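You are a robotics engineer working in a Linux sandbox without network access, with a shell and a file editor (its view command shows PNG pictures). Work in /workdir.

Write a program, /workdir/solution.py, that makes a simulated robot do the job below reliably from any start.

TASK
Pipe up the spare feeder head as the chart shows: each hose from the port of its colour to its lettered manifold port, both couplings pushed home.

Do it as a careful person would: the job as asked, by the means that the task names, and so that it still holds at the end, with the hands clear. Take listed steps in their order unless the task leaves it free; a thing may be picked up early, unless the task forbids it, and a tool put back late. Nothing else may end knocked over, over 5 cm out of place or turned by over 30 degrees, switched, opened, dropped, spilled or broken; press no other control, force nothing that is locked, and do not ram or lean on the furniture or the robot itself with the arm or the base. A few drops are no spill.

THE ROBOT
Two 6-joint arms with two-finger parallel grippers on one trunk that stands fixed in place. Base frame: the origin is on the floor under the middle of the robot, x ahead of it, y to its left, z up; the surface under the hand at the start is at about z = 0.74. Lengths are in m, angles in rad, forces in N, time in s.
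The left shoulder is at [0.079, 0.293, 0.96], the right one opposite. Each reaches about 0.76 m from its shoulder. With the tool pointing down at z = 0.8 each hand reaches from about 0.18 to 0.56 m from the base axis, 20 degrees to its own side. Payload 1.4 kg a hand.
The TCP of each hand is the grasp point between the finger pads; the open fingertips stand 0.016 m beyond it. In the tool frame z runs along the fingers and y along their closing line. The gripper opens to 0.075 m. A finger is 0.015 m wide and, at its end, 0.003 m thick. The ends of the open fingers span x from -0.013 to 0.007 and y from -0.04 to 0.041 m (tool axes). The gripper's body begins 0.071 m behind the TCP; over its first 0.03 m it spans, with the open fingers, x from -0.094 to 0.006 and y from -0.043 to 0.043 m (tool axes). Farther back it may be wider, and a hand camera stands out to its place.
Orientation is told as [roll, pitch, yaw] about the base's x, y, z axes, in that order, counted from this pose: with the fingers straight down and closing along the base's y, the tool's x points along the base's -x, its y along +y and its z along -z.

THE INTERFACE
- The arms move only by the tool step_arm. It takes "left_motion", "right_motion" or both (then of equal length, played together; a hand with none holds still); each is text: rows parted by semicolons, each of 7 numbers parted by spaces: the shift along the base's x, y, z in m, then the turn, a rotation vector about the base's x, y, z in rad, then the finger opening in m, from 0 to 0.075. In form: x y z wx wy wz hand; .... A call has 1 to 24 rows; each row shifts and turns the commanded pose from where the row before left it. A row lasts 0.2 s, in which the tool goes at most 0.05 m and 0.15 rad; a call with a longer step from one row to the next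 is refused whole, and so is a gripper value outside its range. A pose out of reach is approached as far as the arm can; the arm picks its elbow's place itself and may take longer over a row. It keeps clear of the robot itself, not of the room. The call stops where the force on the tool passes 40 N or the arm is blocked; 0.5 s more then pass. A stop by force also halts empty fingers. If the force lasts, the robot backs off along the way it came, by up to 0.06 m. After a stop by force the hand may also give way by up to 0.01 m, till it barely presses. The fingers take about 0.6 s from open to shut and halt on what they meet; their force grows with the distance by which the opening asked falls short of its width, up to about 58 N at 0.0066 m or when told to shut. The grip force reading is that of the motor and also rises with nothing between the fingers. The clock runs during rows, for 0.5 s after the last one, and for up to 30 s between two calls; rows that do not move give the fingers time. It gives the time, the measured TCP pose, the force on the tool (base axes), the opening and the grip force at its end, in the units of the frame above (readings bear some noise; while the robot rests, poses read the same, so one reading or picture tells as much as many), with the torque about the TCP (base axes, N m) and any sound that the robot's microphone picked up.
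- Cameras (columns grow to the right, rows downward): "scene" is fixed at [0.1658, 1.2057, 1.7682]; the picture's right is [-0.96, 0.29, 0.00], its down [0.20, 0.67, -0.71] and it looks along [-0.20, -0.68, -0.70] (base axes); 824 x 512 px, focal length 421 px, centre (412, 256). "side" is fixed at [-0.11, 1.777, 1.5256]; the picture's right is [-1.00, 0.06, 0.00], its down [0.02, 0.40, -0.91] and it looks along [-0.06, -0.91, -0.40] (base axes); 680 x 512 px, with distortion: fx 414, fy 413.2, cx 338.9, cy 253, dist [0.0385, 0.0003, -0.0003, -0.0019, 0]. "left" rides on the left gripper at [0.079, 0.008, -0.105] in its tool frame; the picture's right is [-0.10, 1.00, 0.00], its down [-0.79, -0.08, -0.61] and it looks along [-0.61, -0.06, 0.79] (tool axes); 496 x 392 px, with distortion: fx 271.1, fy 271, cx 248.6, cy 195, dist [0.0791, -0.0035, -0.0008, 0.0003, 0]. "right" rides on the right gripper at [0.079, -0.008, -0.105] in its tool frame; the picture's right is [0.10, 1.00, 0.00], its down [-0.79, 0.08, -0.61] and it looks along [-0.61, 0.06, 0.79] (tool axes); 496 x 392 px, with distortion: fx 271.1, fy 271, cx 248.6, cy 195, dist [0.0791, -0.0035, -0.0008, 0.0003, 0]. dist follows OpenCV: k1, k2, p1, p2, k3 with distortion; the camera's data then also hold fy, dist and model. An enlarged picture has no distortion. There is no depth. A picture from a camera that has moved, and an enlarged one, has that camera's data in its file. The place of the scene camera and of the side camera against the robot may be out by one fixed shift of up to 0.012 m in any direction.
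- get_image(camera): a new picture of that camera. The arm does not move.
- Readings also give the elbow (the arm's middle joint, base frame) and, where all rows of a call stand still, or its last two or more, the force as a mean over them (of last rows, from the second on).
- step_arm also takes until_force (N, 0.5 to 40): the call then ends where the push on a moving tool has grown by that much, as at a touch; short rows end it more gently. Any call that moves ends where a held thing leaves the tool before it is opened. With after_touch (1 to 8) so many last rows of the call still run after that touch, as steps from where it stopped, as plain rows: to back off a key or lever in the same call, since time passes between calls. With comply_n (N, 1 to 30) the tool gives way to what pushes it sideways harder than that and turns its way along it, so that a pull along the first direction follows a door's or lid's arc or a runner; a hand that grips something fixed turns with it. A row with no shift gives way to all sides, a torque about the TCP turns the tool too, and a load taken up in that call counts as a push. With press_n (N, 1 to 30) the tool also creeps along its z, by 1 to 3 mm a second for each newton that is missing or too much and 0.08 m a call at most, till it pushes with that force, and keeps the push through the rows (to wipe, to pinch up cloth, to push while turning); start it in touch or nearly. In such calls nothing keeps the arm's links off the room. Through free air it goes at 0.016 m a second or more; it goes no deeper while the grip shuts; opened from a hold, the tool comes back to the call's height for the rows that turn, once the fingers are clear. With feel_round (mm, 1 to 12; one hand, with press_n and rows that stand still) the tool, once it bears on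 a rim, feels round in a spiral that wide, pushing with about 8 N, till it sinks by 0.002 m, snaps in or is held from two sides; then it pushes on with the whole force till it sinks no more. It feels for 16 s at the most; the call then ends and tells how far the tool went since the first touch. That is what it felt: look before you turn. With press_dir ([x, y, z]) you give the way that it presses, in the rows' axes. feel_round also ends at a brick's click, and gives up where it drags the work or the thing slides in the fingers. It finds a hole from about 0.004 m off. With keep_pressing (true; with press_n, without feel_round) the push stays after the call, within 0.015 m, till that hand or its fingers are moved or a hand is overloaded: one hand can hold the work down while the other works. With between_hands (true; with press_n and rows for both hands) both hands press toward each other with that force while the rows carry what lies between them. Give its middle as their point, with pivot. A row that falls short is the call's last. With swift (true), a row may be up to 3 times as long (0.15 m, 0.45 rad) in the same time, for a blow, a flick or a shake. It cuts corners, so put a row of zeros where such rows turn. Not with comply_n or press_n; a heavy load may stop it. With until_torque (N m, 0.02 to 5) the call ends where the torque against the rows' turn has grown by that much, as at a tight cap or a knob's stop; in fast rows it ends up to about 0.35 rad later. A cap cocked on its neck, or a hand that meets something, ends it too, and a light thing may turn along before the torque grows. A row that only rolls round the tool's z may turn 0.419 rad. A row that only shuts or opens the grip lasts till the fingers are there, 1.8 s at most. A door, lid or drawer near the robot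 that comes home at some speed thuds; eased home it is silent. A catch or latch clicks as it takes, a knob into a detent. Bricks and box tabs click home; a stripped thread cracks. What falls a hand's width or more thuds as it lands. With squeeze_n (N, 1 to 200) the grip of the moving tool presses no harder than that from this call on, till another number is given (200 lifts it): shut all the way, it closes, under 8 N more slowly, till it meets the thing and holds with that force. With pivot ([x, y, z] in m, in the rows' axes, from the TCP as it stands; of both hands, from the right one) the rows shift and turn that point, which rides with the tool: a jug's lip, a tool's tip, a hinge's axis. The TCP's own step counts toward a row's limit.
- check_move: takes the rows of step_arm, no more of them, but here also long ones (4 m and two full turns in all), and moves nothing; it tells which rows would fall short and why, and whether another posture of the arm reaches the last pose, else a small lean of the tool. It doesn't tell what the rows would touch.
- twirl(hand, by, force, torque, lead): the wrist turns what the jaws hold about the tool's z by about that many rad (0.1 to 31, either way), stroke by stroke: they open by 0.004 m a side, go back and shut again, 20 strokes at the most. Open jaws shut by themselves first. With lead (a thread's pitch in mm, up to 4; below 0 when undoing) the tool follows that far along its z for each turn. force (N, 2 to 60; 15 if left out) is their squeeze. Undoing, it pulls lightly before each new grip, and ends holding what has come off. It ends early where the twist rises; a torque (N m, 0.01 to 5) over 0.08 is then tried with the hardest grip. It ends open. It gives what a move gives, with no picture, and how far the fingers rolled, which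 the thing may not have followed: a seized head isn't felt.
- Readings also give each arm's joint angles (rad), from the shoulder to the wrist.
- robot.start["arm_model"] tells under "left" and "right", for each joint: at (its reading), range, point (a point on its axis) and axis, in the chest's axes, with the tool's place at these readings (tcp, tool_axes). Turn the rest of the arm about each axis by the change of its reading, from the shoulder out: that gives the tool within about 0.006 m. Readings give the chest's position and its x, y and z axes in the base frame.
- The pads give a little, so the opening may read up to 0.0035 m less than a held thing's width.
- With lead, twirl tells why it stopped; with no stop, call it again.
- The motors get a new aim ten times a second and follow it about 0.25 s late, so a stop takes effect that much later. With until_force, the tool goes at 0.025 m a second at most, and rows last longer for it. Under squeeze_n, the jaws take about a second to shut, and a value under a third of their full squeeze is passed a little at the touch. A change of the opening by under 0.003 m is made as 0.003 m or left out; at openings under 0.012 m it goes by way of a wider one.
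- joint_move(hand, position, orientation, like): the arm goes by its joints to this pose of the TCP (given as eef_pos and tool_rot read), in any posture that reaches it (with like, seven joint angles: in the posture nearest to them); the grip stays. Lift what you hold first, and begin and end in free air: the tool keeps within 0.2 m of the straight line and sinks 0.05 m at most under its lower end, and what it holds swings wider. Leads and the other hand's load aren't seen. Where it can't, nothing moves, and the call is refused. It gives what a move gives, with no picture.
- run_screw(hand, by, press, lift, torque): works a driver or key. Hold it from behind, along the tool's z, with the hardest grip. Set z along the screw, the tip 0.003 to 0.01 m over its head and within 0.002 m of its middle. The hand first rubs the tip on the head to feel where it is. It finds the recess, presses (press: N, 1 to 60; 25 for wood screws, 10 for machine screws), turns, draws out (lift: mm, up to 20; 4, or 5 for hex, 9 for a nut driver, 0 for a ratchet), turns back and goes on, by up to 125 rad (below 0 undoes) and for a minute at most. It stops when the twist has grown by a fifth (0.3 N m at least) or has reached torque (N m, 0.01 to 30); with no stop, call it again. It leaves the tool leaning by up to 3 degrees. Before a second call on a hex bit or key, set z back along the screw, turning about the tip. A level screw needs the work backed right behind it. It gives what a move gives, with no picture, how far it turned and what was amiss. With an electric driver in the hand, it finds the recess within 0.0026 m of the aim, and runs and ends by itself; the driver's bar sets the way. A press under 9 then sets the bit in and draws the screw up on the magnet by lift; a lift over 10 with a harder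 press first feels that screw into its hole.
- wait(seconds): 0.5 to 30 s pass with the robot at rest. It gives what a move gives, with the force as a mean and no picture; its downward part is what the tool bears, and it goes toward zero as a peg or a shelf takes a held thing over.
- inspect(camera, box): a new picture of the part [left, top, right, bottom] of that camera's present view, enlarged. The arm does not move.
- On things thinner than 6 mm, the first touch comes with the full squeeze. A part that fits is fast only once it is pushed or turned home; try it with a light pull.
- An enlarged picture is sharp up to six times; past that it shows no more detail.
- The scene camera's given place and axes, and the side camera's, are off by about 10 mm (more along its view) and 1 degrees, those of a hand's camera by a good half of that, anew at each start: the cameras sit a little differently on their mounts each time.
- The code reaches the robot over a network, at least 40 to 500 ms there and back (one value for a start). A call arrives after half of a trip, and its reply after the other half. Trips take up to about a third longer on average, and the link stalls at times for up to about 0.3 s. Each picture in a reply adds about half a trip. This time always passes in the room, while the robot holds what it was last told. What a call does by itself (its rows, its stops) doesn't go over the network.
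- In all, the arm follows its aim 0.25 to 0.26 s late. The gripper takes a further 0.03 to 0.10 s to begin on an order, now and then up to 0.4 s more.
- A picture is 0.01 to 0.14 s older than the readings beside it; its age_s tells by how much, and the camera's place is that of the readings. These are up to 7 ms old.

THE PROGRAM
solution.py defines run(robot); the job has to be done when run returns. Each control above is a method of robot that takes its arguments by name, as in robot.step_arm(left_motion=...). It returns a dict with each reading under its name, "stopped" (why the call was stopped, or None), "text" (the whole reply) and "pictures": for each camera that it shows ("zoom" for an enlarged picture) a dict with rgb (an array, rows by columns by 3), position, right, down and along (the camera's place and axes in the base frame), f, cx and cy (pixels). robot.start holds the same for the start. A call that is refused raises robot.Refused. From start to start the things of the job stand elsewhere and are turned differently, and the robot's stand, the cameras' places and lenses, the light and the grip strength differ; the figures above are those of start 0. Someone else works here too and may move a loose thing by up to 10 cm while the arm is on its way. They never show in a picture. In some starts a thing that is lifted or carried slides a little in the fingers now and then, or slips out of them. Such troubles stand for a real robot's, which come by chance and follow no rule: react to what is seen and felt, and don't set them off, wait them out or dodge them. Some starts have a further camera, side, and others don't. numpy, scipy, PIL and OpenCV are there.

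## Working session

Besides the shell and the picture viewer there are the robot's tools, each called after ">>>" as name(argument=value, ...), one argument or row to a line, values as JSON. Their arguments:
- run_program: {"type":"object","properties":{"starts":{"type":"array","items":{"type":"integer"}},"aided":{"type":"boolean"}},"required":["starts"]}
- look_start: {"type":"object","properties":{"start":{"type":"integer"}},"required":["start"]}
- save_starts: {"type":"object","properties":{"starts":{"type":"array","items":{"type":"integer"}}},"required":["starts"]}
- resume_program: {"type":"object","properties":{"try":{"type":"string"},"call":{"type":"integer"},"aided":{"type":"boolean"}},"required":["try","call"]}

Start 0 reads:
time: 0.0
left_eef_pos: [0.2677, 0.2009, 1.0342]
left_tool_rot: [0.0, -0.002, -0.004]
left_force: [-1.0, -0.9, -0.2]
left_moment: [0.02, 0.01, -0.03]
left_width: 0.075
left_finger_force: 0.1
left_joint angles: [0.377, 0.01, 0.0, 1.599, 1.531, 1.571, 0.374]
left_elbow: [0.0809, 0.292, 1.2241]
right_eef_pos: [0.2995, -0.3928, 0.9945]
right_tool_rot: [-0.005, 0.007, -0.006]
right_force: [0.8, -0.5, 0.1]
right_moment: [0.0, -0.05, 0.0]
right_width: 0.075
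right_finger_force: 0.0
right_joint angles: [-0.312, 0.105, 0.0, 1.66, 1.382, 1.58, -0.307]
right_elbow: [0.1051, -0.3151, 1.2228]
chest position: [-0.0, -0.0, 0.9602]
chest axes: [[1.0, 0.0, 0.0], [0.0, 1.0, 0.0], [0.0, 0.0, 1.0]]
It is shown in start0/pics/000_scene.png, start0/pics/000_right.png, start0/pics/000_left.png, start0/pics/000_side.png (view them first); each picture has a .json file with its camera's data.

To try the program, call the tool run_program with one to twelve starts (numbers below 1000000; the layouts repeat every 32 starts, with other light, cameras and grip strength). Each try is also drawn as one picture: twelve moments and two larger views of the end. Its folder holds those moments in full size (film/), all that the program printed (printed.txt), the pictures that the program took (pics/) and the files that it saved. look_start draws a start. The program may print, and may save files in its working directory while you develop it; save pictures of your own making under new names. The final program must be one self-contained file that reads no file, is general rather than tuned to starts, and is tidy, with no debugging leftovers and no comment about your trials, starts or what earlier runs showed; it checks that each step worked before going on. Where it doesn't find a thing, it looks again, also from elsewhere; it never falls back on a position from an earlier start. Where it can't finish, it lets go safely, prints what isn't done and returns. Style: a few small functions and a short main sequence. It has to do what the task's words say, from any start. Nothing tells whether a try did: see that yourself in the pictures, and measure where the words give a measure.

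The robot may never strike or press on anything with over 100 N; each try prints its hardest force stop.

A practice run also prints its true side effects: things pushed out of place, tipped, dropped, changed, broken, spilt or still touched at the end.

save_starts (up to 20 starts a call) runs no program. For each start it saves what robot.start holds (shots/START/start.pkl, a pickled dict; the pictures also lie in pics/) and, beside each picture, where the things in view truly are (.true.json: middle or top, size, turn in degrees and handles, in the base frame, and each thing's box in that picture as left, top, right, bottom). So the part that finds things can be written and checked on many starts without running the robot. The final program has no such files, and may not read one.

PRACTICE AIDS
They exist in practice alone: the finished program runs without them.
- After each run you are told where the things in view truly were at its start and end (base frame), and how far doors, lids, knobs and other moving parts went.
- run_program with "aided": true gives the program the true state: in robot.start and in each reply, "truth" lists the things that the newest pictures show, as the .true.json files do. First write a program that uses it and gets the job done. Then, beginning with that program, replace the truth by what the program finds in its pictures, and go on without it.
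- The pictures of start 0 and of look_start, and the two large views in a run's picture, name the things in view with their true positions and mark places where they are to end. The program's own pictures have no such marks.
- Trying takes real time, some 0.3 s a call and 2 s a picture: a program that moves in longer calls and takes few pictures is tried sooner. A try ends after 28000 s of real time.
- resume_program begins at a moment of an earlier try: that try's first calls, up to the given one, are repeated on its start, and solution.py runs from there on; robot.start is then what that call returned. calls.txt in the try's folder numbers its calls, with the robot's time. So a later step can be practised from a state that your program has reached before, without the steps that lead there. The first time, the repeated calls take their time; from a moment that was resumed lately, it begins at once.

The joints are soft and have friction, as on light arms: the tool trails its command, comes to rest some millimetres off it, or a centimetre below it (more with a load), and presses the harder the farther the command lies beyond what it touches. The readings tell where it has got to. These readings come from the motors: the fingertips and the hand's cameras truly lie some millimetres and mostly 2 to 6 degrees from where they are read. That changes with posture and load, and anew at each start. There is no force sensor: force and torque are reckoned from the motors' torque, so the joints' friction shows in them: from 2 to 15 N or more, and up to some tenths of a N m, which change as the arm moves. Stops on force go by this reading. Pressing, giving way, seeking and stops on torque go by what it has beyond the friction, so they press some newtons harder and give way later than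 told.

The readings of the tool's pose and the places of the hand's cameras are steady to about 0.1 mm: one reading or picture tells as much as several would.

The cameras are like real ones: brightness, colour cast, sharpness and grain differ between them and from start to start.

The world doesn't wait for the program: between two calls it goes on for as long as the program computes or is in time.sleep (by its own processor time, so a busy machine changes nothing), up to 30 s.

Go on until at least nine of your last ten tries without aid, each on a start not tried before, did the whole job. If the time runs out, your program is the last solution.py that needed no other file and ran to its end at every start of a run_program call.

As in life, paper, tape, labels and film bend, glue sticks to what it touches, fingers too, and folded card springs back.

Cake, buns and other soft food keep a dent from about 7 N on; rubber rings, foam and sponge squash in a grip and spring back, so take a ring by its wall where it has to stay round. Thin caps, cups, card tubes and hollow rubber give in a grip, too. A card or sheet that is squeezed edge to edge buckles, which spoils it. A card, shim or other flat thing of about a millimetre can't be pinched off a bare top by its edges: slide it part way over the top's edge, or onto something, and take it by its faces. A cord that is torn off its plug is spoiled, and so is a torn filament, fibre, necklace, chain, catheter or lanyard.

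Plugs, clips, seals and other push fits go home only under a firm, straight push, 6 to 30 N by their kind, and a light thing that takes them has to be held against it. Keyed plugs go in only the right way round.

```bash
cd /workdir; ls -laR . | head -50; nproc; free -g; python3 -c "import numpy, scipy, cv2, PIL; print(numpy.__version__, scipy.__version__, cv2.__version__, PIL.__version__)"; python3 --version
```

```text
.:
total 16
drwxr-xr-x  4 agent agent 4096 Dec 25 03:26 .
drwxr-xr-x 22 root  root  4096 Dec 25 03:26 ..
drwxr-xr-x  2 agent agent 4096 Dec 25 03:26 pics
drwxr-xr-x  3 agent agent 4096 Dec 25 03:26 start0

./pics:
total 8
drwxr-xr-x 2 agent agent 4096 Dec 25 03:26 .
drwxr-xr-x 4 agent agent 4096 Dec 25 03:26 ..

./start0:
total 12
drwxr-xr-x 3 agent agent 4096 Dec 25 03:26 .
drwxr-xr-x 4 agent agent 4096 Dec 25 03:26 ..
drwxr-xr-x 2 agent agent 4096 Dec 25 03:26 pics

./start0/pics:
total 1660
drwxr-xr-x 2 agent agent   4096 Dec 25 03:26 .
drwxr-xr-x 3 agent agent   4096 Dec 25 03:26 ..
-rw-r--r-- 1 agent agent    273 Jan  1  1970 000_left.json
-rw-r--r-- 1 agent agent 232973 Jan  1  1970 000_left.png
-rw-r--r-- 1 agent agent    278 Jan  1  1970 000_right.json
-rw-r--r-- 1 agent agent 265427 Jan  1  1970 000_right.png
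-rw-r--r-- 1 agent agent    197 Jan  1  1970 000_scene.json
-rw-r--r-- 1 agent agent 660377 Jan  1  1970 000_scene.png
-rw-r--r-- 1 agent agent    275 Jan  1  1970 000_side.json
-rw-r--r-- 1 agent agent 508906 Jan  1  1970 000_side.png
2
               total        used        free      shared  buff/cache   available
Mem:               3           0           3           0           0           3
Swap:              0           0           0
2.3.5 1.16.1 4.12.0 12.3.0
Python 3.13.15
```

View /workdir/start0/pics/000_scene.png

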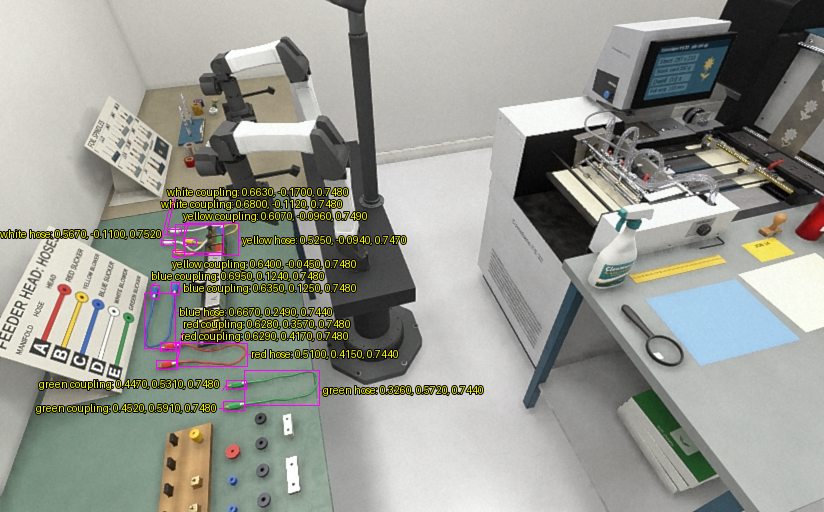

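View /workdir/start0/pics/000_right.png

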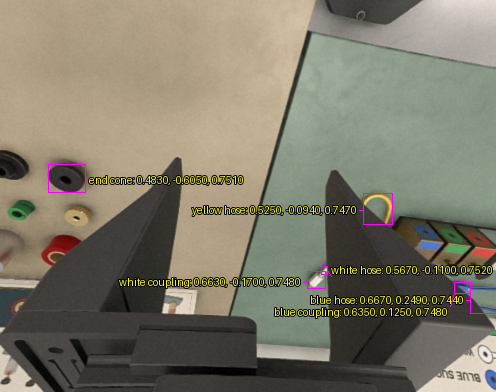

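View /workdir/start0/pics/000_left.png

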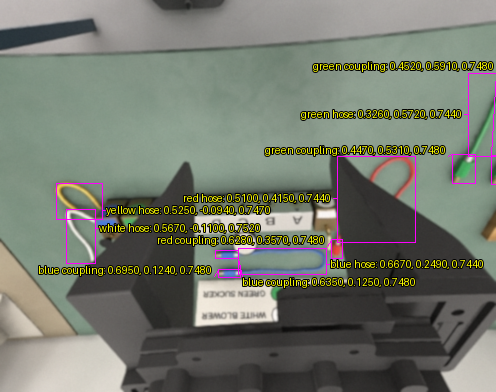

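View /workdir/start0/pics/000_side.png

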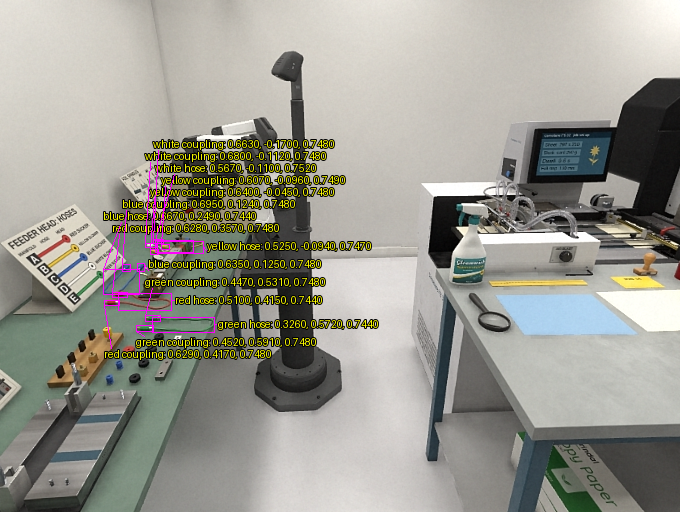

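>>> save_starts(
  starts=[0,1,2,3,4,5,6,7,8,9,10,11,12,13,14,15],
)

```text
shots/0: start.pkl, pics/000_scene.true.json, pics/000_right.true.json, pics/000_left.true.json, pics/000_side.true.json
shots/1: start.pkl, pics/000_scene.true.json, pics/000_right.true.json, pics/000_left.true.json, pics/000_side.true.json
shots/2: start.pkl, pics/000_scene.true.json, pics/000_right.true.json, pics/000_left.true.json, pics/000_side.true.json
shots/3: start.pkl, pics/000_scene.true.json, pics/000_right.true.json, pics/000_left.true.json, pics/000_side.true.json
shots/4: start.pkl, pics/000_scene.true.json, pics/000_right.true.json, pics/000_left.true.json, pics/000_side.true.json
shots/5: start.pkl, pics/000_scene.true.json, pics/000_right.true.json, pics/000_left.true.json, pics/000_side.true.json
shots/6: start.pkl, pics/000_scene.true.json, pics/000_right.true.json, pics/000_left.true.json, pics/000_side.true.json
shots/7: start.pkl, pics/000_scene.true.json, pics/000_right.true.json, pics/000_left.true.json, pics/000_side.true.json
shots/8: start.pkl, pics/000_scene.true.json, pics/000_right.true.json, pics/000_left.true.json, pics/000_side.true.json
shots/9: start.pkl, pics/000_scene.true.json, pics/000_right.true.json, pics/000_left.true.json, pics/000_side.true.json
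shots/10: start.pkl, pics/000_scene.true.json, pics/000_right.true.json, pics/000_left.true.json, pics/000_side.true.json
shots/11: start.pkl, pics/000_scene.true.json, pics/000_right.true.json, pics/000_left.true.json, pics/000_side.true.json
shots/12: start.pkl, pics/000_scene.true.json, pics/000_right.true.json, pics/000_left.true.json, pics/000_side.true.json
shots/13: start.pkl, pics/000_scene.true.json, pics/000_right.true.json, pics/000_left.true.json, pics/000_side.true.json
shots/14: start.pkl, pics/000_scene.true.json, pics/000_right.true.json, pics/000_left.true.json, pics/000_side.true.json
shots/15: start.pkl, pics/000_scene.true.json, pics/000_right.true.json, pics/000_left.true.json, pics/000_side.true.json
```

```bash
cd /workdir; cat start0/pics/*.json; ls -R shots | head -40
```

```text
{"position": [0.1888, 0.2088, 1.1391], "right": [0.1021, 0.9947, 0.0023], "down": [0.785, -0.082, 0.614], "along": [0.611, -0.061, -0.7893], "f": 271.1, "cx": 248.6, "cy": 195.0, "fy": 271.0, "dist": [0.0791, -0.0035, -0.0008, 0.0003, 0], "model": "radial", "age_s": 0.023}{"position": [0.2216, -0.3992, 1.0993], "right": [-0.092, 0.9958, -0.0035], "down": [0.7922, 0.0753, 0.6057], "along": [0.6034, 0.0529, -0.7958], "f": 271.1, "cx": 248.6, "cy": 195.0, "fy": 271.0, "dist": [0.0791, -0.0035, -0.0008, 0.0003, 0], "model": "radial", "age_s": 0.025}{"position": [0.1658, 1.2057, 1.7682], "right": [-0.9582, 0.286, 0.0], "down": [0.2004, 0.6712, -0.7137], "along": [-0.2042, -0.6839, -0.7004], "f": 420.6, "cx": 412.0, "cy": 256.0, "age_s": 0.086}{"position": [-0.11, 1.777, 1.5256], "right": [-0.9981, 0.0613, 0.0], "down": [0.0248, 0.4036, -0.9146], "along": [-0.0561, -0.9129, -0.4043], "f": 414.0, "cx": 338.9, "cy": 253.0, "fy": 413.2, "dist": [0.0385, 0.0003, -0.0003, -0.0019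, 0], "model": "radial", "age_s": 0.072}shots:
0
1
10
11
12
13
14
15
2
3
4
5
6
7
8
9

shots/0:
pics
start.pkl

shots/0/pics:
000_left.json
000_left.png
000_left.true.json
000_right.json
000_right.png
000_right.true.json
000_scene.json
000_scene.png
000_scene.true.json
000_side.json
000_side.png
000_side.true.json

shots/1:
pics
start.pkl
```

```bash
cd /workdir; cat shots/0/pics/000_scene.true.json; echo; cat shots/0/pics/000_left.true.json; echo; python3 -c "
import pickle
s=pickle.load(open('shots/0/start.pkl','rb'))
for k,v in s.items():
    if k=='pictures':
        for c,p in v.items(): print(c,{a:(b if a!='rgb' else b.shape) for a,b in p.items()})
    else: print(k,':',v)
"
```

```text
{"time_s": 0.0, "things": [{"name": "green hose", "centre": [0.326, 0.572, 0.744], "corners": [[0.245, 0.551, 0.743], [0.424, 0.533, 0.748], [0.429, 0.593, 0.748], [0.259, 0.607, 0.743]], "top_z": 0.749, "box": [244, 370, 319, 405]}, {"name": "green coupling", "centre": [0.452, 0.591, 0.748], "size": [0.017, 0.017, 0.05], "yaw": -95.0, "tilt": 90, "foot_top_z": [0.74, 0.757], "box": [223, 401, 244, 410]}, {"name": "green coupling", "centre": [0.447, 0.531, 0.748], "size": [0.017, 0.017, 0.05], "yaw": -95.0, "tilt": 90, "foot_top_z": [0.74, 0.757], "box": [226, 380, 246, 389]}, {"name": "red hose", "centre": [0.51, 0.415, 0.744], "corners": [[0.426, 0.418, 0.743], [0.605, 0.358, 0.748], [0.606, 0.418, 0.748], [0.444, 0.458, 0.743]], "top_z": 0.749, "box": [176, 343, 247, 366]}, {"name": "red coupling", "centre": [0.629, 0.417, 0.748], "size": [0.017, 0.017, 0.05], "yaw": -92.0, "tilt": 90, "foot_top_z": [0.74, 0.757], "box": [156, 360, 177, 369]}, {"name": "red coupling", "centre": [0.628, 0.357, 0.748], "size": [0.017, 0.017, 0.05], "yaw": -92.0, "tilt": 90, "foot_top_z": [0.74, 0.757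], "box": [160, 342, 179, 351]}, {"name": "blue hose", "centre": [0.667, 0.249, 0.744], "corners": [[0.648, 0.33, 0.743], [0.635, 0.148, 0.748], [0.695, 0.147, 0.748], [0.691, 0.333, 0.743]], "top_z": 0.749, "box": [144, 293, 175, 348]}, {"name": "blue coupling", "centre": [0.695, 0.124, 0.748], "size": [0.017, 0.017, 0.05], "yaw": 179.0, "tilt": 90, "foot_top_z": [0.74, 0.757], "box": [151, 285, 159, 298]}, {"name": "blue coupling", "centre": [0.635, 0.125, 0.748], "size": [0.017, 0.017, 0.05], "yaw": 179.0, "tilt": 90, "foot_top_z": [0.74, 0.757], "box": [171, 282, 179, 294]}, {"name": "yellow hose", "centre": [0.525, -0.094, 0.747], "corners": [[0.444, -0.132, 0.743], [0.461, -0.155, 0.745], [0.62, -0.033, 0.748], [0.607, -0.027, 0.748]], "top_z": 0.754, "box": [184, 223, 238, 255]}, {"name": "yellow coupling", "centre": [0.64, -0.045, 0.748], "size": [0.017, 0.017, 0.05], "yaw": -123.0, "tilt": 90, "foot_top_z": [0.74, 0.757], "box": [172, 250, 184, 256]}, {"name": "yellow coupling", "centre": [0.607, -0.096, 0.749], "size": [0.017, 0.017, 0.05], "yaw": -123.0, "tilt": 90, "foot_top_z": [0.74, 0.757], "box": [183, 238, 196, 245]}, {"name": "white hose", "centre": [0.567, -0.11, 0.752], "corners": [[0.493, -0.137, 0.758], [0.641, -0.163, 0.748], [0.658, -0.106, 0.748], [0.575, -0.036, 0.754]], "top_z": 0.768, "box": [175, 224, 223, 252]}, {"name": "white coupling", "centre": [0.68, -0.112, 0.748], "size": [0.017, 0.017, 0.05], "yaw": -106.0, "tilt": 90, "foot_top_z": [0.74, 0.757], "box": [161, 240, 175, 245]}, {"name": "white coupling", "centre": [0.663, -0.17, 0.748], "size": [0.017, 0.017, 0.05], "yaw": -106.0, "tilt": 90, "foot_top_z": [0.74, 0.757], "box": [167, 229, 181, 234]}, {"name": "end cone", "centre": [0.483, -0.605, 0.751], "size": [0.042, 0.042, 0.022],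 "yaw": -90.0, "tilt": 180, "foot_top_z": [0.74, 0.762]}]}
{"time_s": 0.0, "things": [{"name": "green hose", "centre": [0.326, 0.572, 0.744], "corners": [[0.245, 0.551, 0.743], [0.424, 0.533, 0.748], [0.429, 0.593, 0.748], [0.259, 0.607, 0.743]], "top_z": 0.749, "box": [468, 73, 513, 156]}, {"name": "green coupling", "centre": [0.452, 0.591, 0.748], "size": [0.017, 0.017, 0.05], "yaw": -95.0, "tilt": 90, "foot_top_z": [0.74, 0.757], "box": [491, 155, 511, 184]}, {"name": "green coupling", "centre": [0.447, 0.531, 0.748], "size": [0.017, 0.017, 0.05], "yaw": -95.0, "tilt": 90, "foot_top_z": [0.74, 0.757], "box": [452, 154, 475, 183]}, {"name": "red hose", "centre": [0.51, 0.415, 0.744], "corners": [[0.426, 0.418, 0.743], [0.605, 0.358, 0.748], [0.606, 0.418, 0.748], [0.444, 0.458, 0.743]], "top_z": 0.749, "box": [337, 156, 415, 242]}, {"name": "red coupling", "centre": [0.629, 0.417, 0.748], "size": [0.017, 0.017, 0.05], "yaw": -92.0, "tilt": 90, "foot_top_z": [0.74, 0.757]}, {"name": "red coupling", "centre": [0.628, 0.357, 0.748], "size": [0.017, 0.017, 0.05], "yaw": -92.0, "tilt": 90, "foot_top_z": [0.74, 0.757], "box": [331, 239, 342, 258]}, {"name": "blue hose", "centre": [0.667, 0.249, 0.744], "corners": [[0.648, 0.33, 0.743], [0.635, 0.148, 0.748], [0.695, 0.147, 0.748], [0.691, 0.333, 0.743]], "top_z": 0.749, "box": [238, 248, 326, 274]}, {"name": "blue coupling", "centre": [0.695, 0.124, 0.748], "size": [0.017, 0.017, 0.05], "yaw": 179.0, "tilt": 90, "foot_top_z": [0.74, 0.757], "box": [218, 269, 240, 277]}, {"name": "blue coupling", "centre": [0.635, 0.125, 0.748], "size": [0.017, 0.017, 0.05], "yaw": 179.0, "tilt": 90, "foot_top_z": [0.74, 0.757], "box": [215, 250, 238, 258]}, {"name": "yellow hose", "centre": [0.525, -0.094, 0.747], "corners": [[0.444, -0.132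, 0.743], [0.461, -0.155, 0.745], [0.62, -0.033, 0.748], [0.607, -0.027, 0.748]], "top_z": 0.754, "box": [56, 183, 102, 219]}, {"name": "yellow coupling", "centre": [0.64, -0.045, 0.748], "size": [0.017, 0.017, 0.05], "yaw": -123.0, "tilt": 90, "foot_top_z": [0.74, 0.757]}, {"name": "yellow coupling", "centre": [0.607, -0.096, 0.749], "size": [0.017, 0.017, 0.05], "yaw": -123.0, "tilt": 90, "foot_top_z": [0.74, 0.757]}, {"name": "white hose", "centre": [0.567, -0.11, 0.752], "corners": [[0.493, -0.137, 0.758], [0.641, -0.163, 0.748], [0.658, -0.106, 0.748], [0.575, -0.036, 0.754]], "top_z": 0.768, "box": [66, 209, 95, 263]}, {"name": "white coupling", "centre": [0.68, -0.112, 0.748], "size": [0.017, 0.017, 0.05], "yaw": -106.0, "tilt": 90, "foot_top_z": [0.74, 0.757]}, {"name": "white coupling", "centre": [0.663, -0.17, 0.748], "size": [0.017, 0.017, 0.05], "yaw": -106.0, "tilt": 90, "foot_top_z": [0.74, 0.757]}, {"name": "end cone", "centre": [0.483, -0.605, 0.751], "size": [0.042, 0.042, 0.022], "yaw": -90.0, "tilt": 180, "foot_top_z": [0.74, 0.762]}]}
stopped : None
text : time: 0.0
left_eef_pos: [0.2677, 0.2009, 1.0342]
left_tool_rot: [0.0, -0.002, -0.004]
left_force: [-1.0, -0.9, -0.2]
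left_moment: [0.02, 0.01, -0.03]
left_width: 0.075
left_finger_force: 0.1
left_joint angles: [0.377, 0.01, 0.0, 1.599, 1.531, 1.571, 0.374]
left_elbow: [0.0809, 0.292, 1.2241]
right_eef_pos: [0.2995, -0.3928, 0.9945]
right_tool_rot: [-0.005, 0.007, -0.006]
right_force: [0.8, -0.5, 0.1]
right_moment: [0.0, -0.05, 0.0]
right_width: 0.075
right_finger_force: 0.0
right_joint angles: [-0.312, 0.105, 0.0, 1.66, 1.382, 1.58, -0.307]
right_elbow: [0.1051, -0.3151, 1.2228]
chest position: [-0.0, -0.0, 0.9602]
chest axes: [[1.0, 0.0, 0.0], [0.0, 1.0, 0.0], [0.0, 0.0, 1.0]]
time : 0.0
left_eef_pos : [0.2677, 0.2009, 1.0342]
left_tool_rot : [0.0, -0.002, -0.004]
left_force : [-1.0, -0.9, -0.2]
left_moment : [0.02, 0.01, -0.03]
left_width : 0.075
left_finger_force : 0.1
left_joint angles : [0.377, 0.01, 0.0, 1.599, 1.531, 1.571, 0.374]
left_elbow : [0.0809, 0.292, 1.2241]
right_eef_pos : [0.2995, -0.3928, 0.9945]
right_tool_rot : [-0.005, 0.007, -0.006]
right_force : [0.8, -0.5, 0.1]
right_moment : [0.0, -0.05, 0.0]
right_width : 0.075
right_finger_force : 0.0
right_joint angles : [-0.312, 0.105, 0.0, 1.66, 1.382, 1.58, -0.307]
right_elbow : [0.1051, -0.3151, 1.2228]
chest position : [-0.0, -0.0, 0.9602]
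chest axes : [[1.0, 0.0, 0.0], [0.0, 1.0, 0.0], [0.0, 0.0, 1.0]]
scene {'position': array([0.1658, 1.2057, 1.7682]), 'right': array([-0.9582,  0.286 ,  0.    ]), 'down': array([ 0.2004,  0.6712, -0.7137]), 'along': array([-0.2042, -0.6839, -0.7004]), 'f': 420.6, 'cx': 412.0, 'cy': 256.0, 'age_s': 0.086, 'rgb': (512, 824, 3)}
right {'position': array([ 0.2216, -0.3992,  1.0993]), 'right': array([-0.092 ,  0.9958, -0.0035]), 'down': array([0.7922, 0.0753, 0.6057]), 'along': array([ 0.6034,  0.0529, -0.7958]), 'f': 271.1, 'cx': 248.6, 'cy': 195.0, 'fy': 271.0, 'dist': array([ 0.0791, -0.0035, -0.0008,  0.0003,  0.    ]), 'model': 'radial', 'age_s': 0.025, 'rgb': (392, 496, 3)}
left {'position': array([0.1888, 0.2088, 1.1391]), 'right': array([0.1021, 0.9947, 0.0023]), 'down': array([ 0.785, -0.082,  0.614]), 'along': array([ 0.611 , -0.061 , -0.7893]), 'f': 271.1, 'cx': 248.6, 'cy': 195.0, 'fy': 271.0, 'dist': array([ 0.0791, -0.0035, -0.0008,  0.0003,  0.    ]), 'model': 'radial', 'age_s': 0.023, 'rgb': (392, 496, 3)}
side {'position': array([-0.11  ,  1.777 ,  1.5256]), 'right': array([-0.9981,  0.0613,  0.    ]), 'down': array([ 0.0248,  0.4036, -0.9146]), 'along': array([-0.0561, -0.9129, -0.4043]), 'f': 414.0, 'cx': 338.9, 'cy': 253.0, 'fy': 413.2, 'dist': array([ 0.0385,  0.0003, -0.0003, -0.0019,  0.    ]), 'model': 'radial', 'age_s': 0.072, 'rgb': (512, 680, 3)}
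arm_model : {'left': {'at': [0.37699, 0.01082, 0.0, 1.59837, 1.52996, 1.57167, 0.37298], 'range': [[-2.58309, 3.01942], [-1.53589, 2.05949], [0.0, 0.0], [0.03491, 3.05433], [-1.53589, 1.53589], [0.03491, 3.10669], [-2.05949, 2.05949]], 'point': [[0.06, 0.3, -0.0409], [0.0786, 0.2926, 0.0], [0.0786, 0.2926, 0.0], [0.0812, 0.2916, 0.264], [0.311, 0.2006, 0.3146], [0.3479, 0.186, 0.2406], [0.3112, 0.2005, 0.2053]], 'axis': [[0.0, 0.0, -1.0], [0.3682, 0.9298, 0.0], [0.0, 0.0, 0.0], [0.3682, 0.9298, 0.0], [0.3682, 0.9298, 0.0], [0.9297, -0.3682, 0.0024], [-0.0026, 0.0001, 1.0]], 'slides': [False, False, False, False, False, False, False], 'tcp': [0.2676, 0.2007, 0.0741], 'tool_axes': [[-1.0, 0.0041, -0.0026], [0.0041, 1.0, -0.0001], [0.0026, -0.0001, -1.0]]}, 'right': {'at': [-0.31224, 0.10455, 0.0, 1.65981, 1.38282, 1.57882, -0.30718], 'range': [[-2.58309, 3.01942], [-1.53589, 2.05949], [0.0, 0.0], [0.03491, 3.05433], [-1.53589, 1.53589], [0.03491, 3.10669], [-2.05949, 2.05949]], 'point': [[0.06, -0.3, -0.0409], [0.079, -0.3061, 0.0], [0.079, -0.3061, 0.0], [0.1053, -0.3146, 0.2626], [0.3451, -0.392, 0.2743], [0.3822, -0.404, 0.2001], [0.3444, -0.3921, 0.165]], 'axis': [[0.0, 0.0, 1.0], [0.3071, 0.9517, 0.0], [0.0, 0.0, 0.0], [0.3071, 0.9517, 0.0], [0.3071, 0.9517, 0.0], [-0.9517, 0.3071, 0.0055], [-0.0077, -0.006, -1.0]], 'slides': [False, False, False, False, False, False, False], 'tcp': [0.2994, -0.3927, 0.0344], 'tool_axes': [[-1.0, 0.005, 0.0077], [0.0049, 1.0, -0.0061], [-0.0077, -0.006, -1.0]]}}
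```

View /workdir/shots/0/pics/000_scene.png

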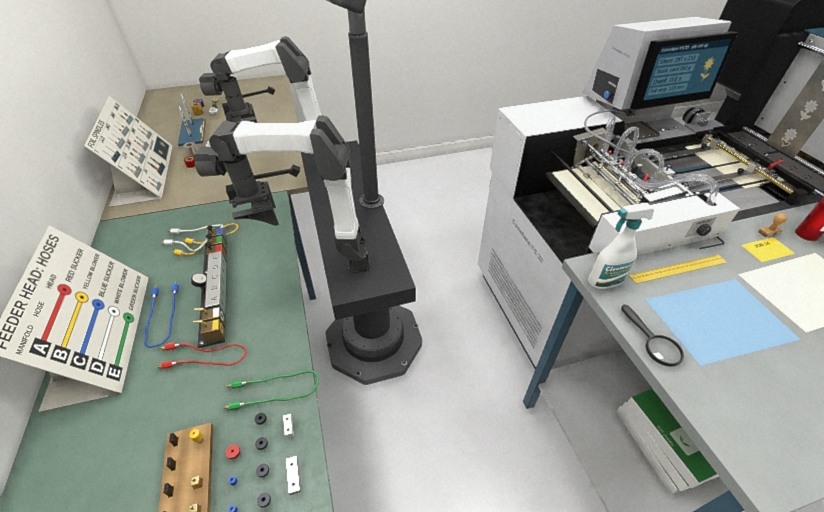

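```bash
cd /workdir; mkdir -p v; cat > mont.py <<'E'
import sys
from PIL import Image, ImageDraw
def mont(files, out, cols=2, scale=1.0, crop=None, labels=None):
    ims=[]
    for i,f in enumerate(files):
        im=Image.open(f).convert('RGB') if isinstance(f,str) else Image.fromarray(f)
        if crop: im=im.crop(crop)
        if scale!=1: im=im.resize((int(im.width*scale),int(im.height*scale)),Image.LANCZOS)
        ImageDraw.Draw(im).text((3,3),str(labels[i]) if labels else (f[-30:] if isinstance(f,str) else str(i)),fill=(255,0,255))
        ims.append(im)
    w=max(i.width for i in ims);h=max(i.height for i in ims)
    rows=(len(ims)+cols-1)//cols
    M=Image.new('RGB',(w*cols,h*rows))
    for i,im in enumerate(ims): M.paste(im,((i%cols)*w,(i//cols)*h))
    M.save(out)
if __name__=='__main__':
    mont(sys.argv[4:],sys.argv[1],int(sys.argv[2]),float(sys.argv[3]))
E
python3 -c "
from mont import mont
mont([f'shots/{i}/pics/000_scene.png' for i in range(1,7)],'v/a.png',2,1)
mont([f'shots/{i}/pics/000_scene.png' for i in range(7,13)],'v/b.png',2,1)
"
```

```text
(no output)
```

View /workdir/v/a.png

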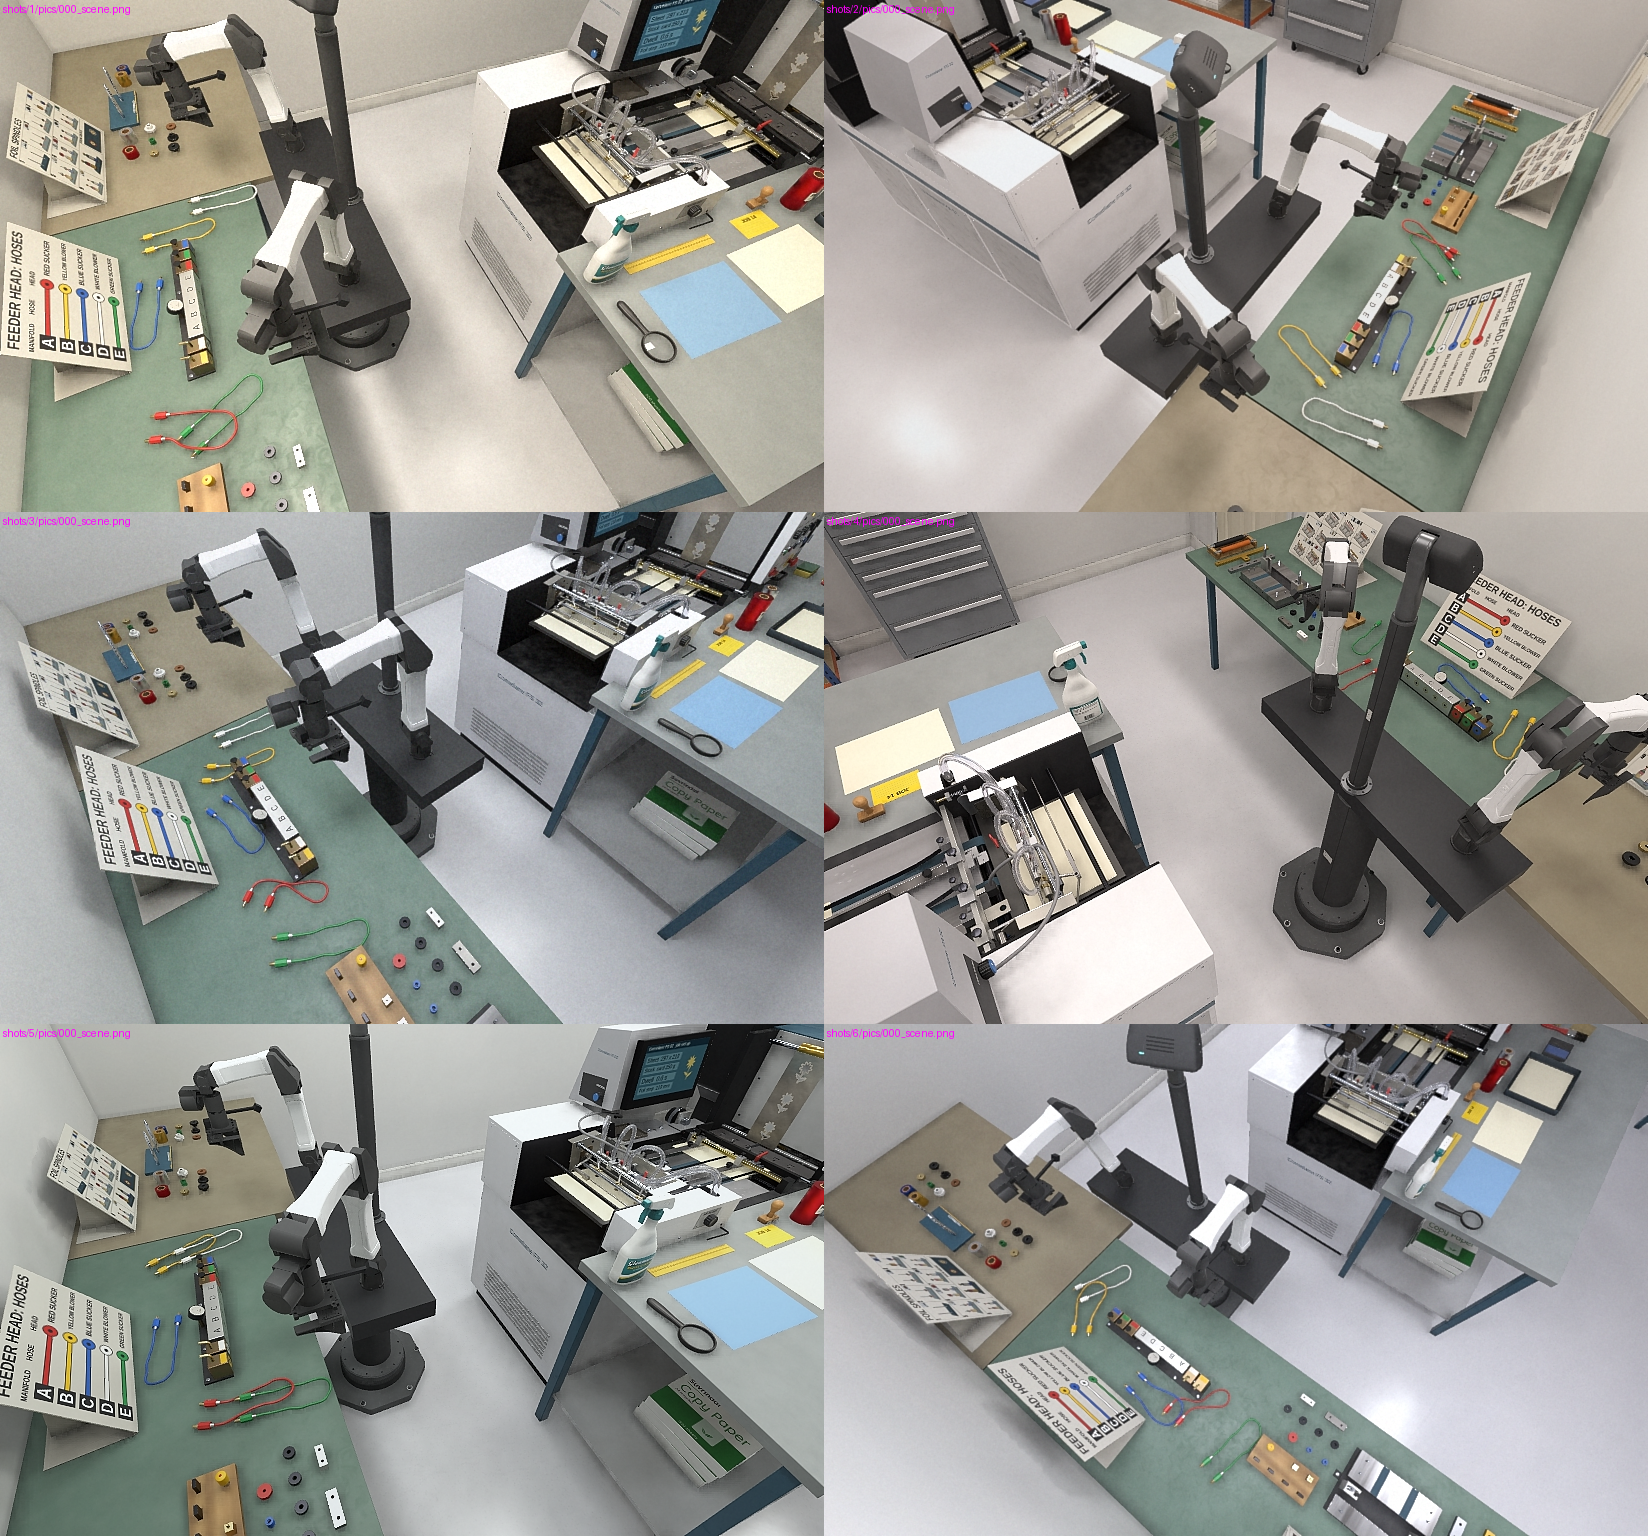

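View /workdir/v/b.png

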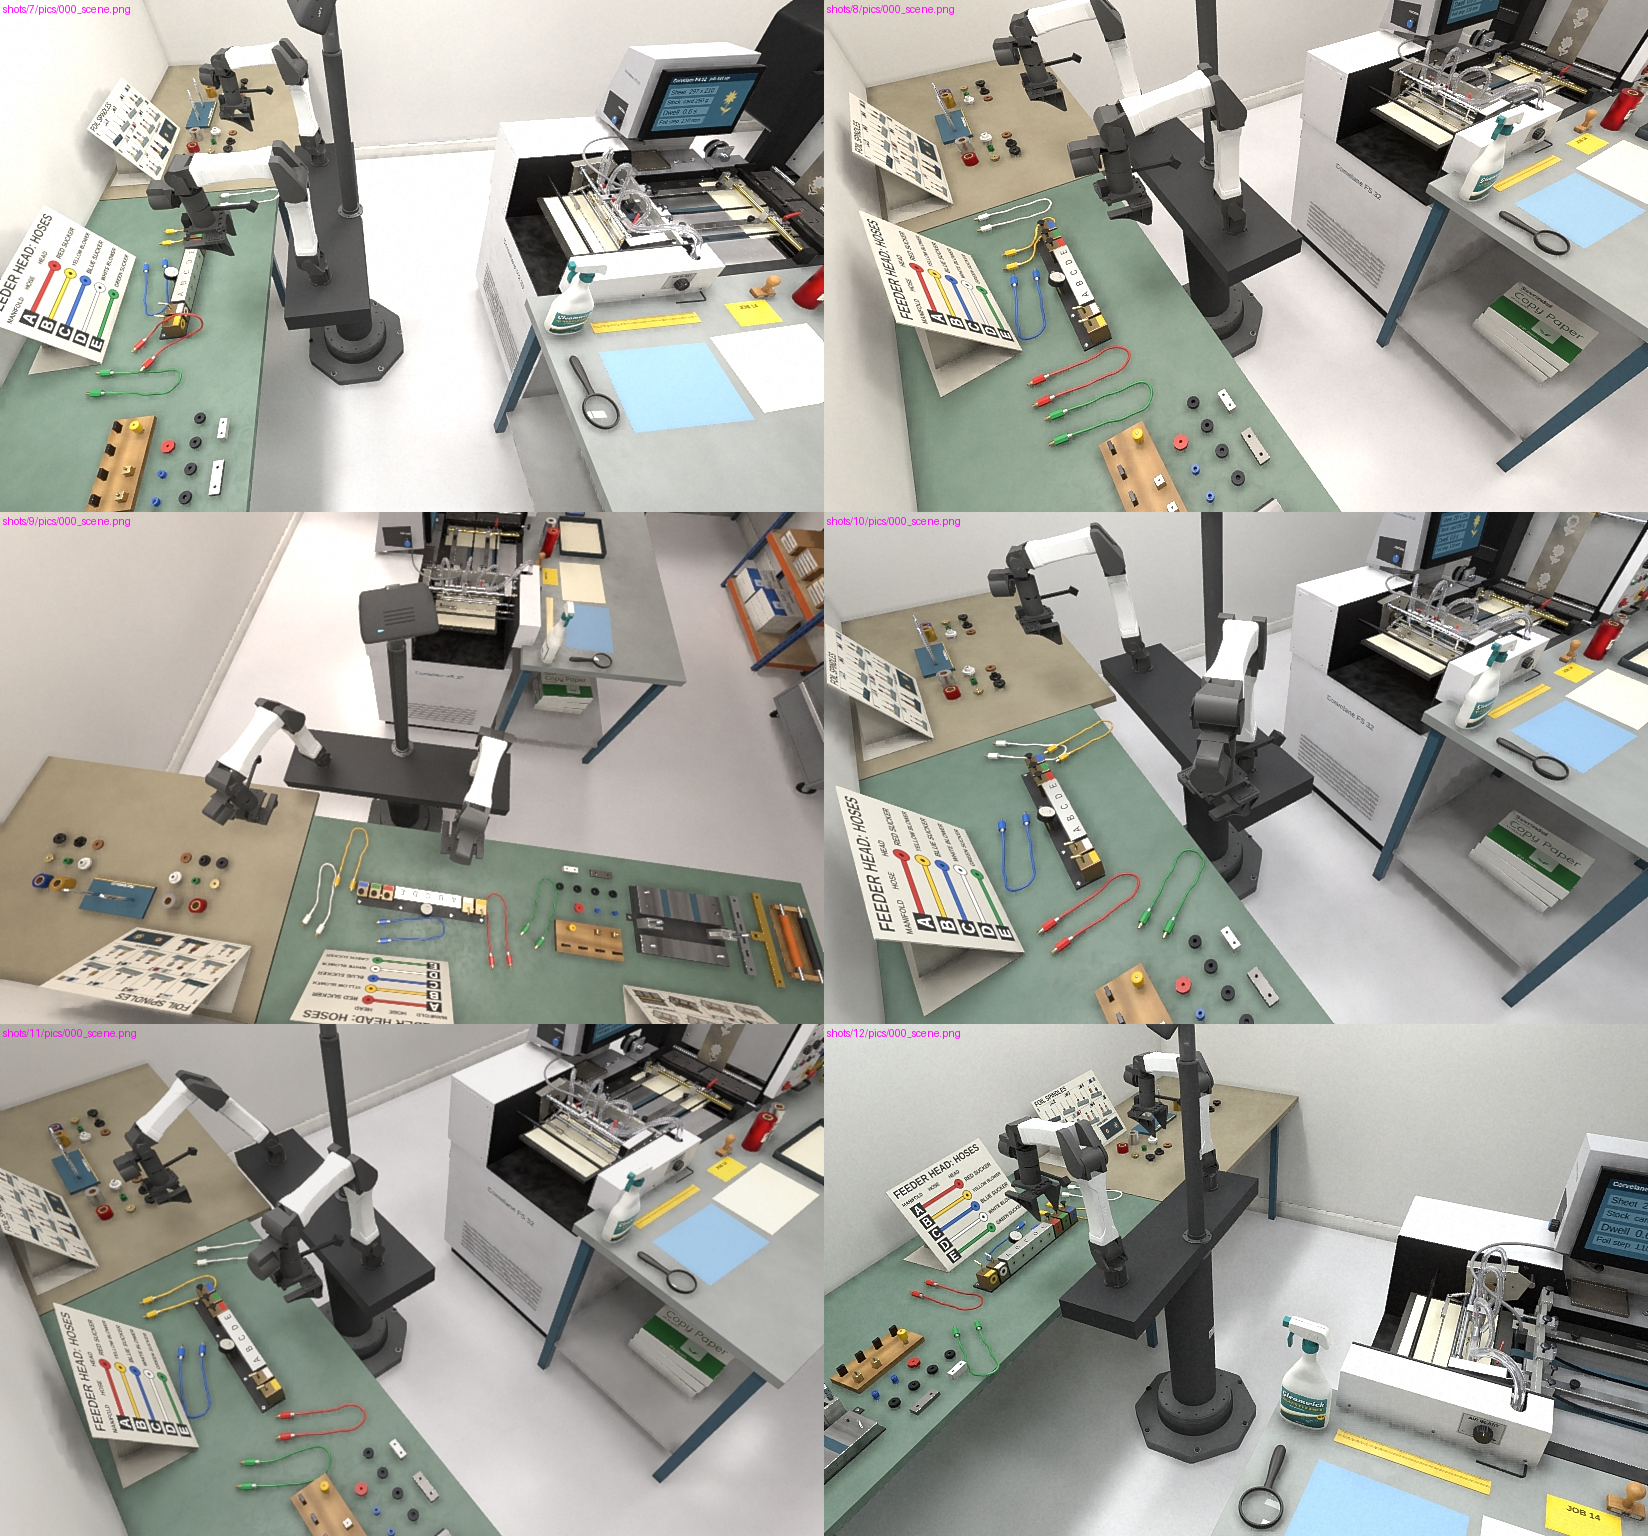

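>>> save_starts(
  starts=[16,17,18,19,20,21,22,23,24,25,26,27,28,29,30,31],
)

```text
shots/16: start.pkl, pics/000_scene.true.json, pics/000_right.true.json, pics/000_left.true.json, pics/000_side.true.json
shots/17: start.pkl, pics/000_scene.true.json, pics/000_right.true.json, pics/000_left.true.json, pics/000_side.true.json
shots/18: start.pkl, pics/000_scene.true.json, pics/000_right.true.json, pics/000_left.true.json, pics/000_side.true.json
shots/19: start.pkl, pics/000_scene.true.json, pics/000_right.true.json, pics/000_left.true.json, pics/000_side.true.json
shots/20: start.pkl, pics/000_scene.true.json, pics/000_right.true.json, pics/000_left.true.json, pics/000_side.true.json
shots/21: start.pkl, pics/000_scene.true.json, pics/000_right.true.json, pics/000_left.true.json, pics/000_side.true.json
shots/22: start.pkl, pics/000_scene.true.json, pics/000_right.true.json, pics/000_left.true.json, pics/000_side.true.json
shots/23: start.pkl, pics/000_scene.true.json, pics/000_right.true.json, pics/000_left.true.json, pics/000_side.true.json
shots/24: start.pkl, pics/000_scene.true.json, pics/000_right.true.json, pics/000_left.true.json, pics/000_side.true.json
shots/25: start.pkl, pics/000_scene.true.json, pics/000_right.true.json, pics/000_left.true.json, pics/000_side.true.json
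shots/26: start.pkl, pics/000_scene.true.json, pics/000_right.true.json, pics/000_left.true.json, pics/000_side.true.json
shots/27: start.pkl, pics/000_scene.true.json, pics/000_right.true.json, pics/000_left.true.json, pics/000_side.true.json
shots/28: start.pkl, pics/000_scene.true.json, pics/000_right.true.json, pics/000_left.true.json, pics/000_side.true.json
shots/29: start.pkl, pics/000_scene.true.json, pics/000_right.true.json, pics/000_left.true.json, pics/000_side.true.json
shots/30: start.pkl, pics/000_scene.true.json, pics/000_right.true.json, pics/000_left.true.json, pics/000_side.true.json
shots/31: start.pkl, pics/000_scene.true.json, pics/000_right.true.json, pics/000_left.true.json, pics/000_side.true.json
```

```bash
cd /workdir; python3 -c "
from mont import mont
mont(['shots/12/pics/000_scene.png'],'v/a.png',1,5,crop=(60,100,330,360))
mont([f'shots/{i}/pics/000_left.png' for i in range(0,12)],'v/b.png',4,1)
import json,glob
names=set()
for f in glob.glob('shots/*/pics/*.true.json'):
    for t in json.load(open(f))['things']: names.add(t['name'])
print(names)
"
```

```text
{'green coupling', 'white coupling', 'thumb nut', 'yellow hose', 'yellow coupling', 'end cone', 'jogger pad', 'white hose', 'red coupling', 'blue coupling', 'blue hose', 'green hose', 'red hose'}
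```

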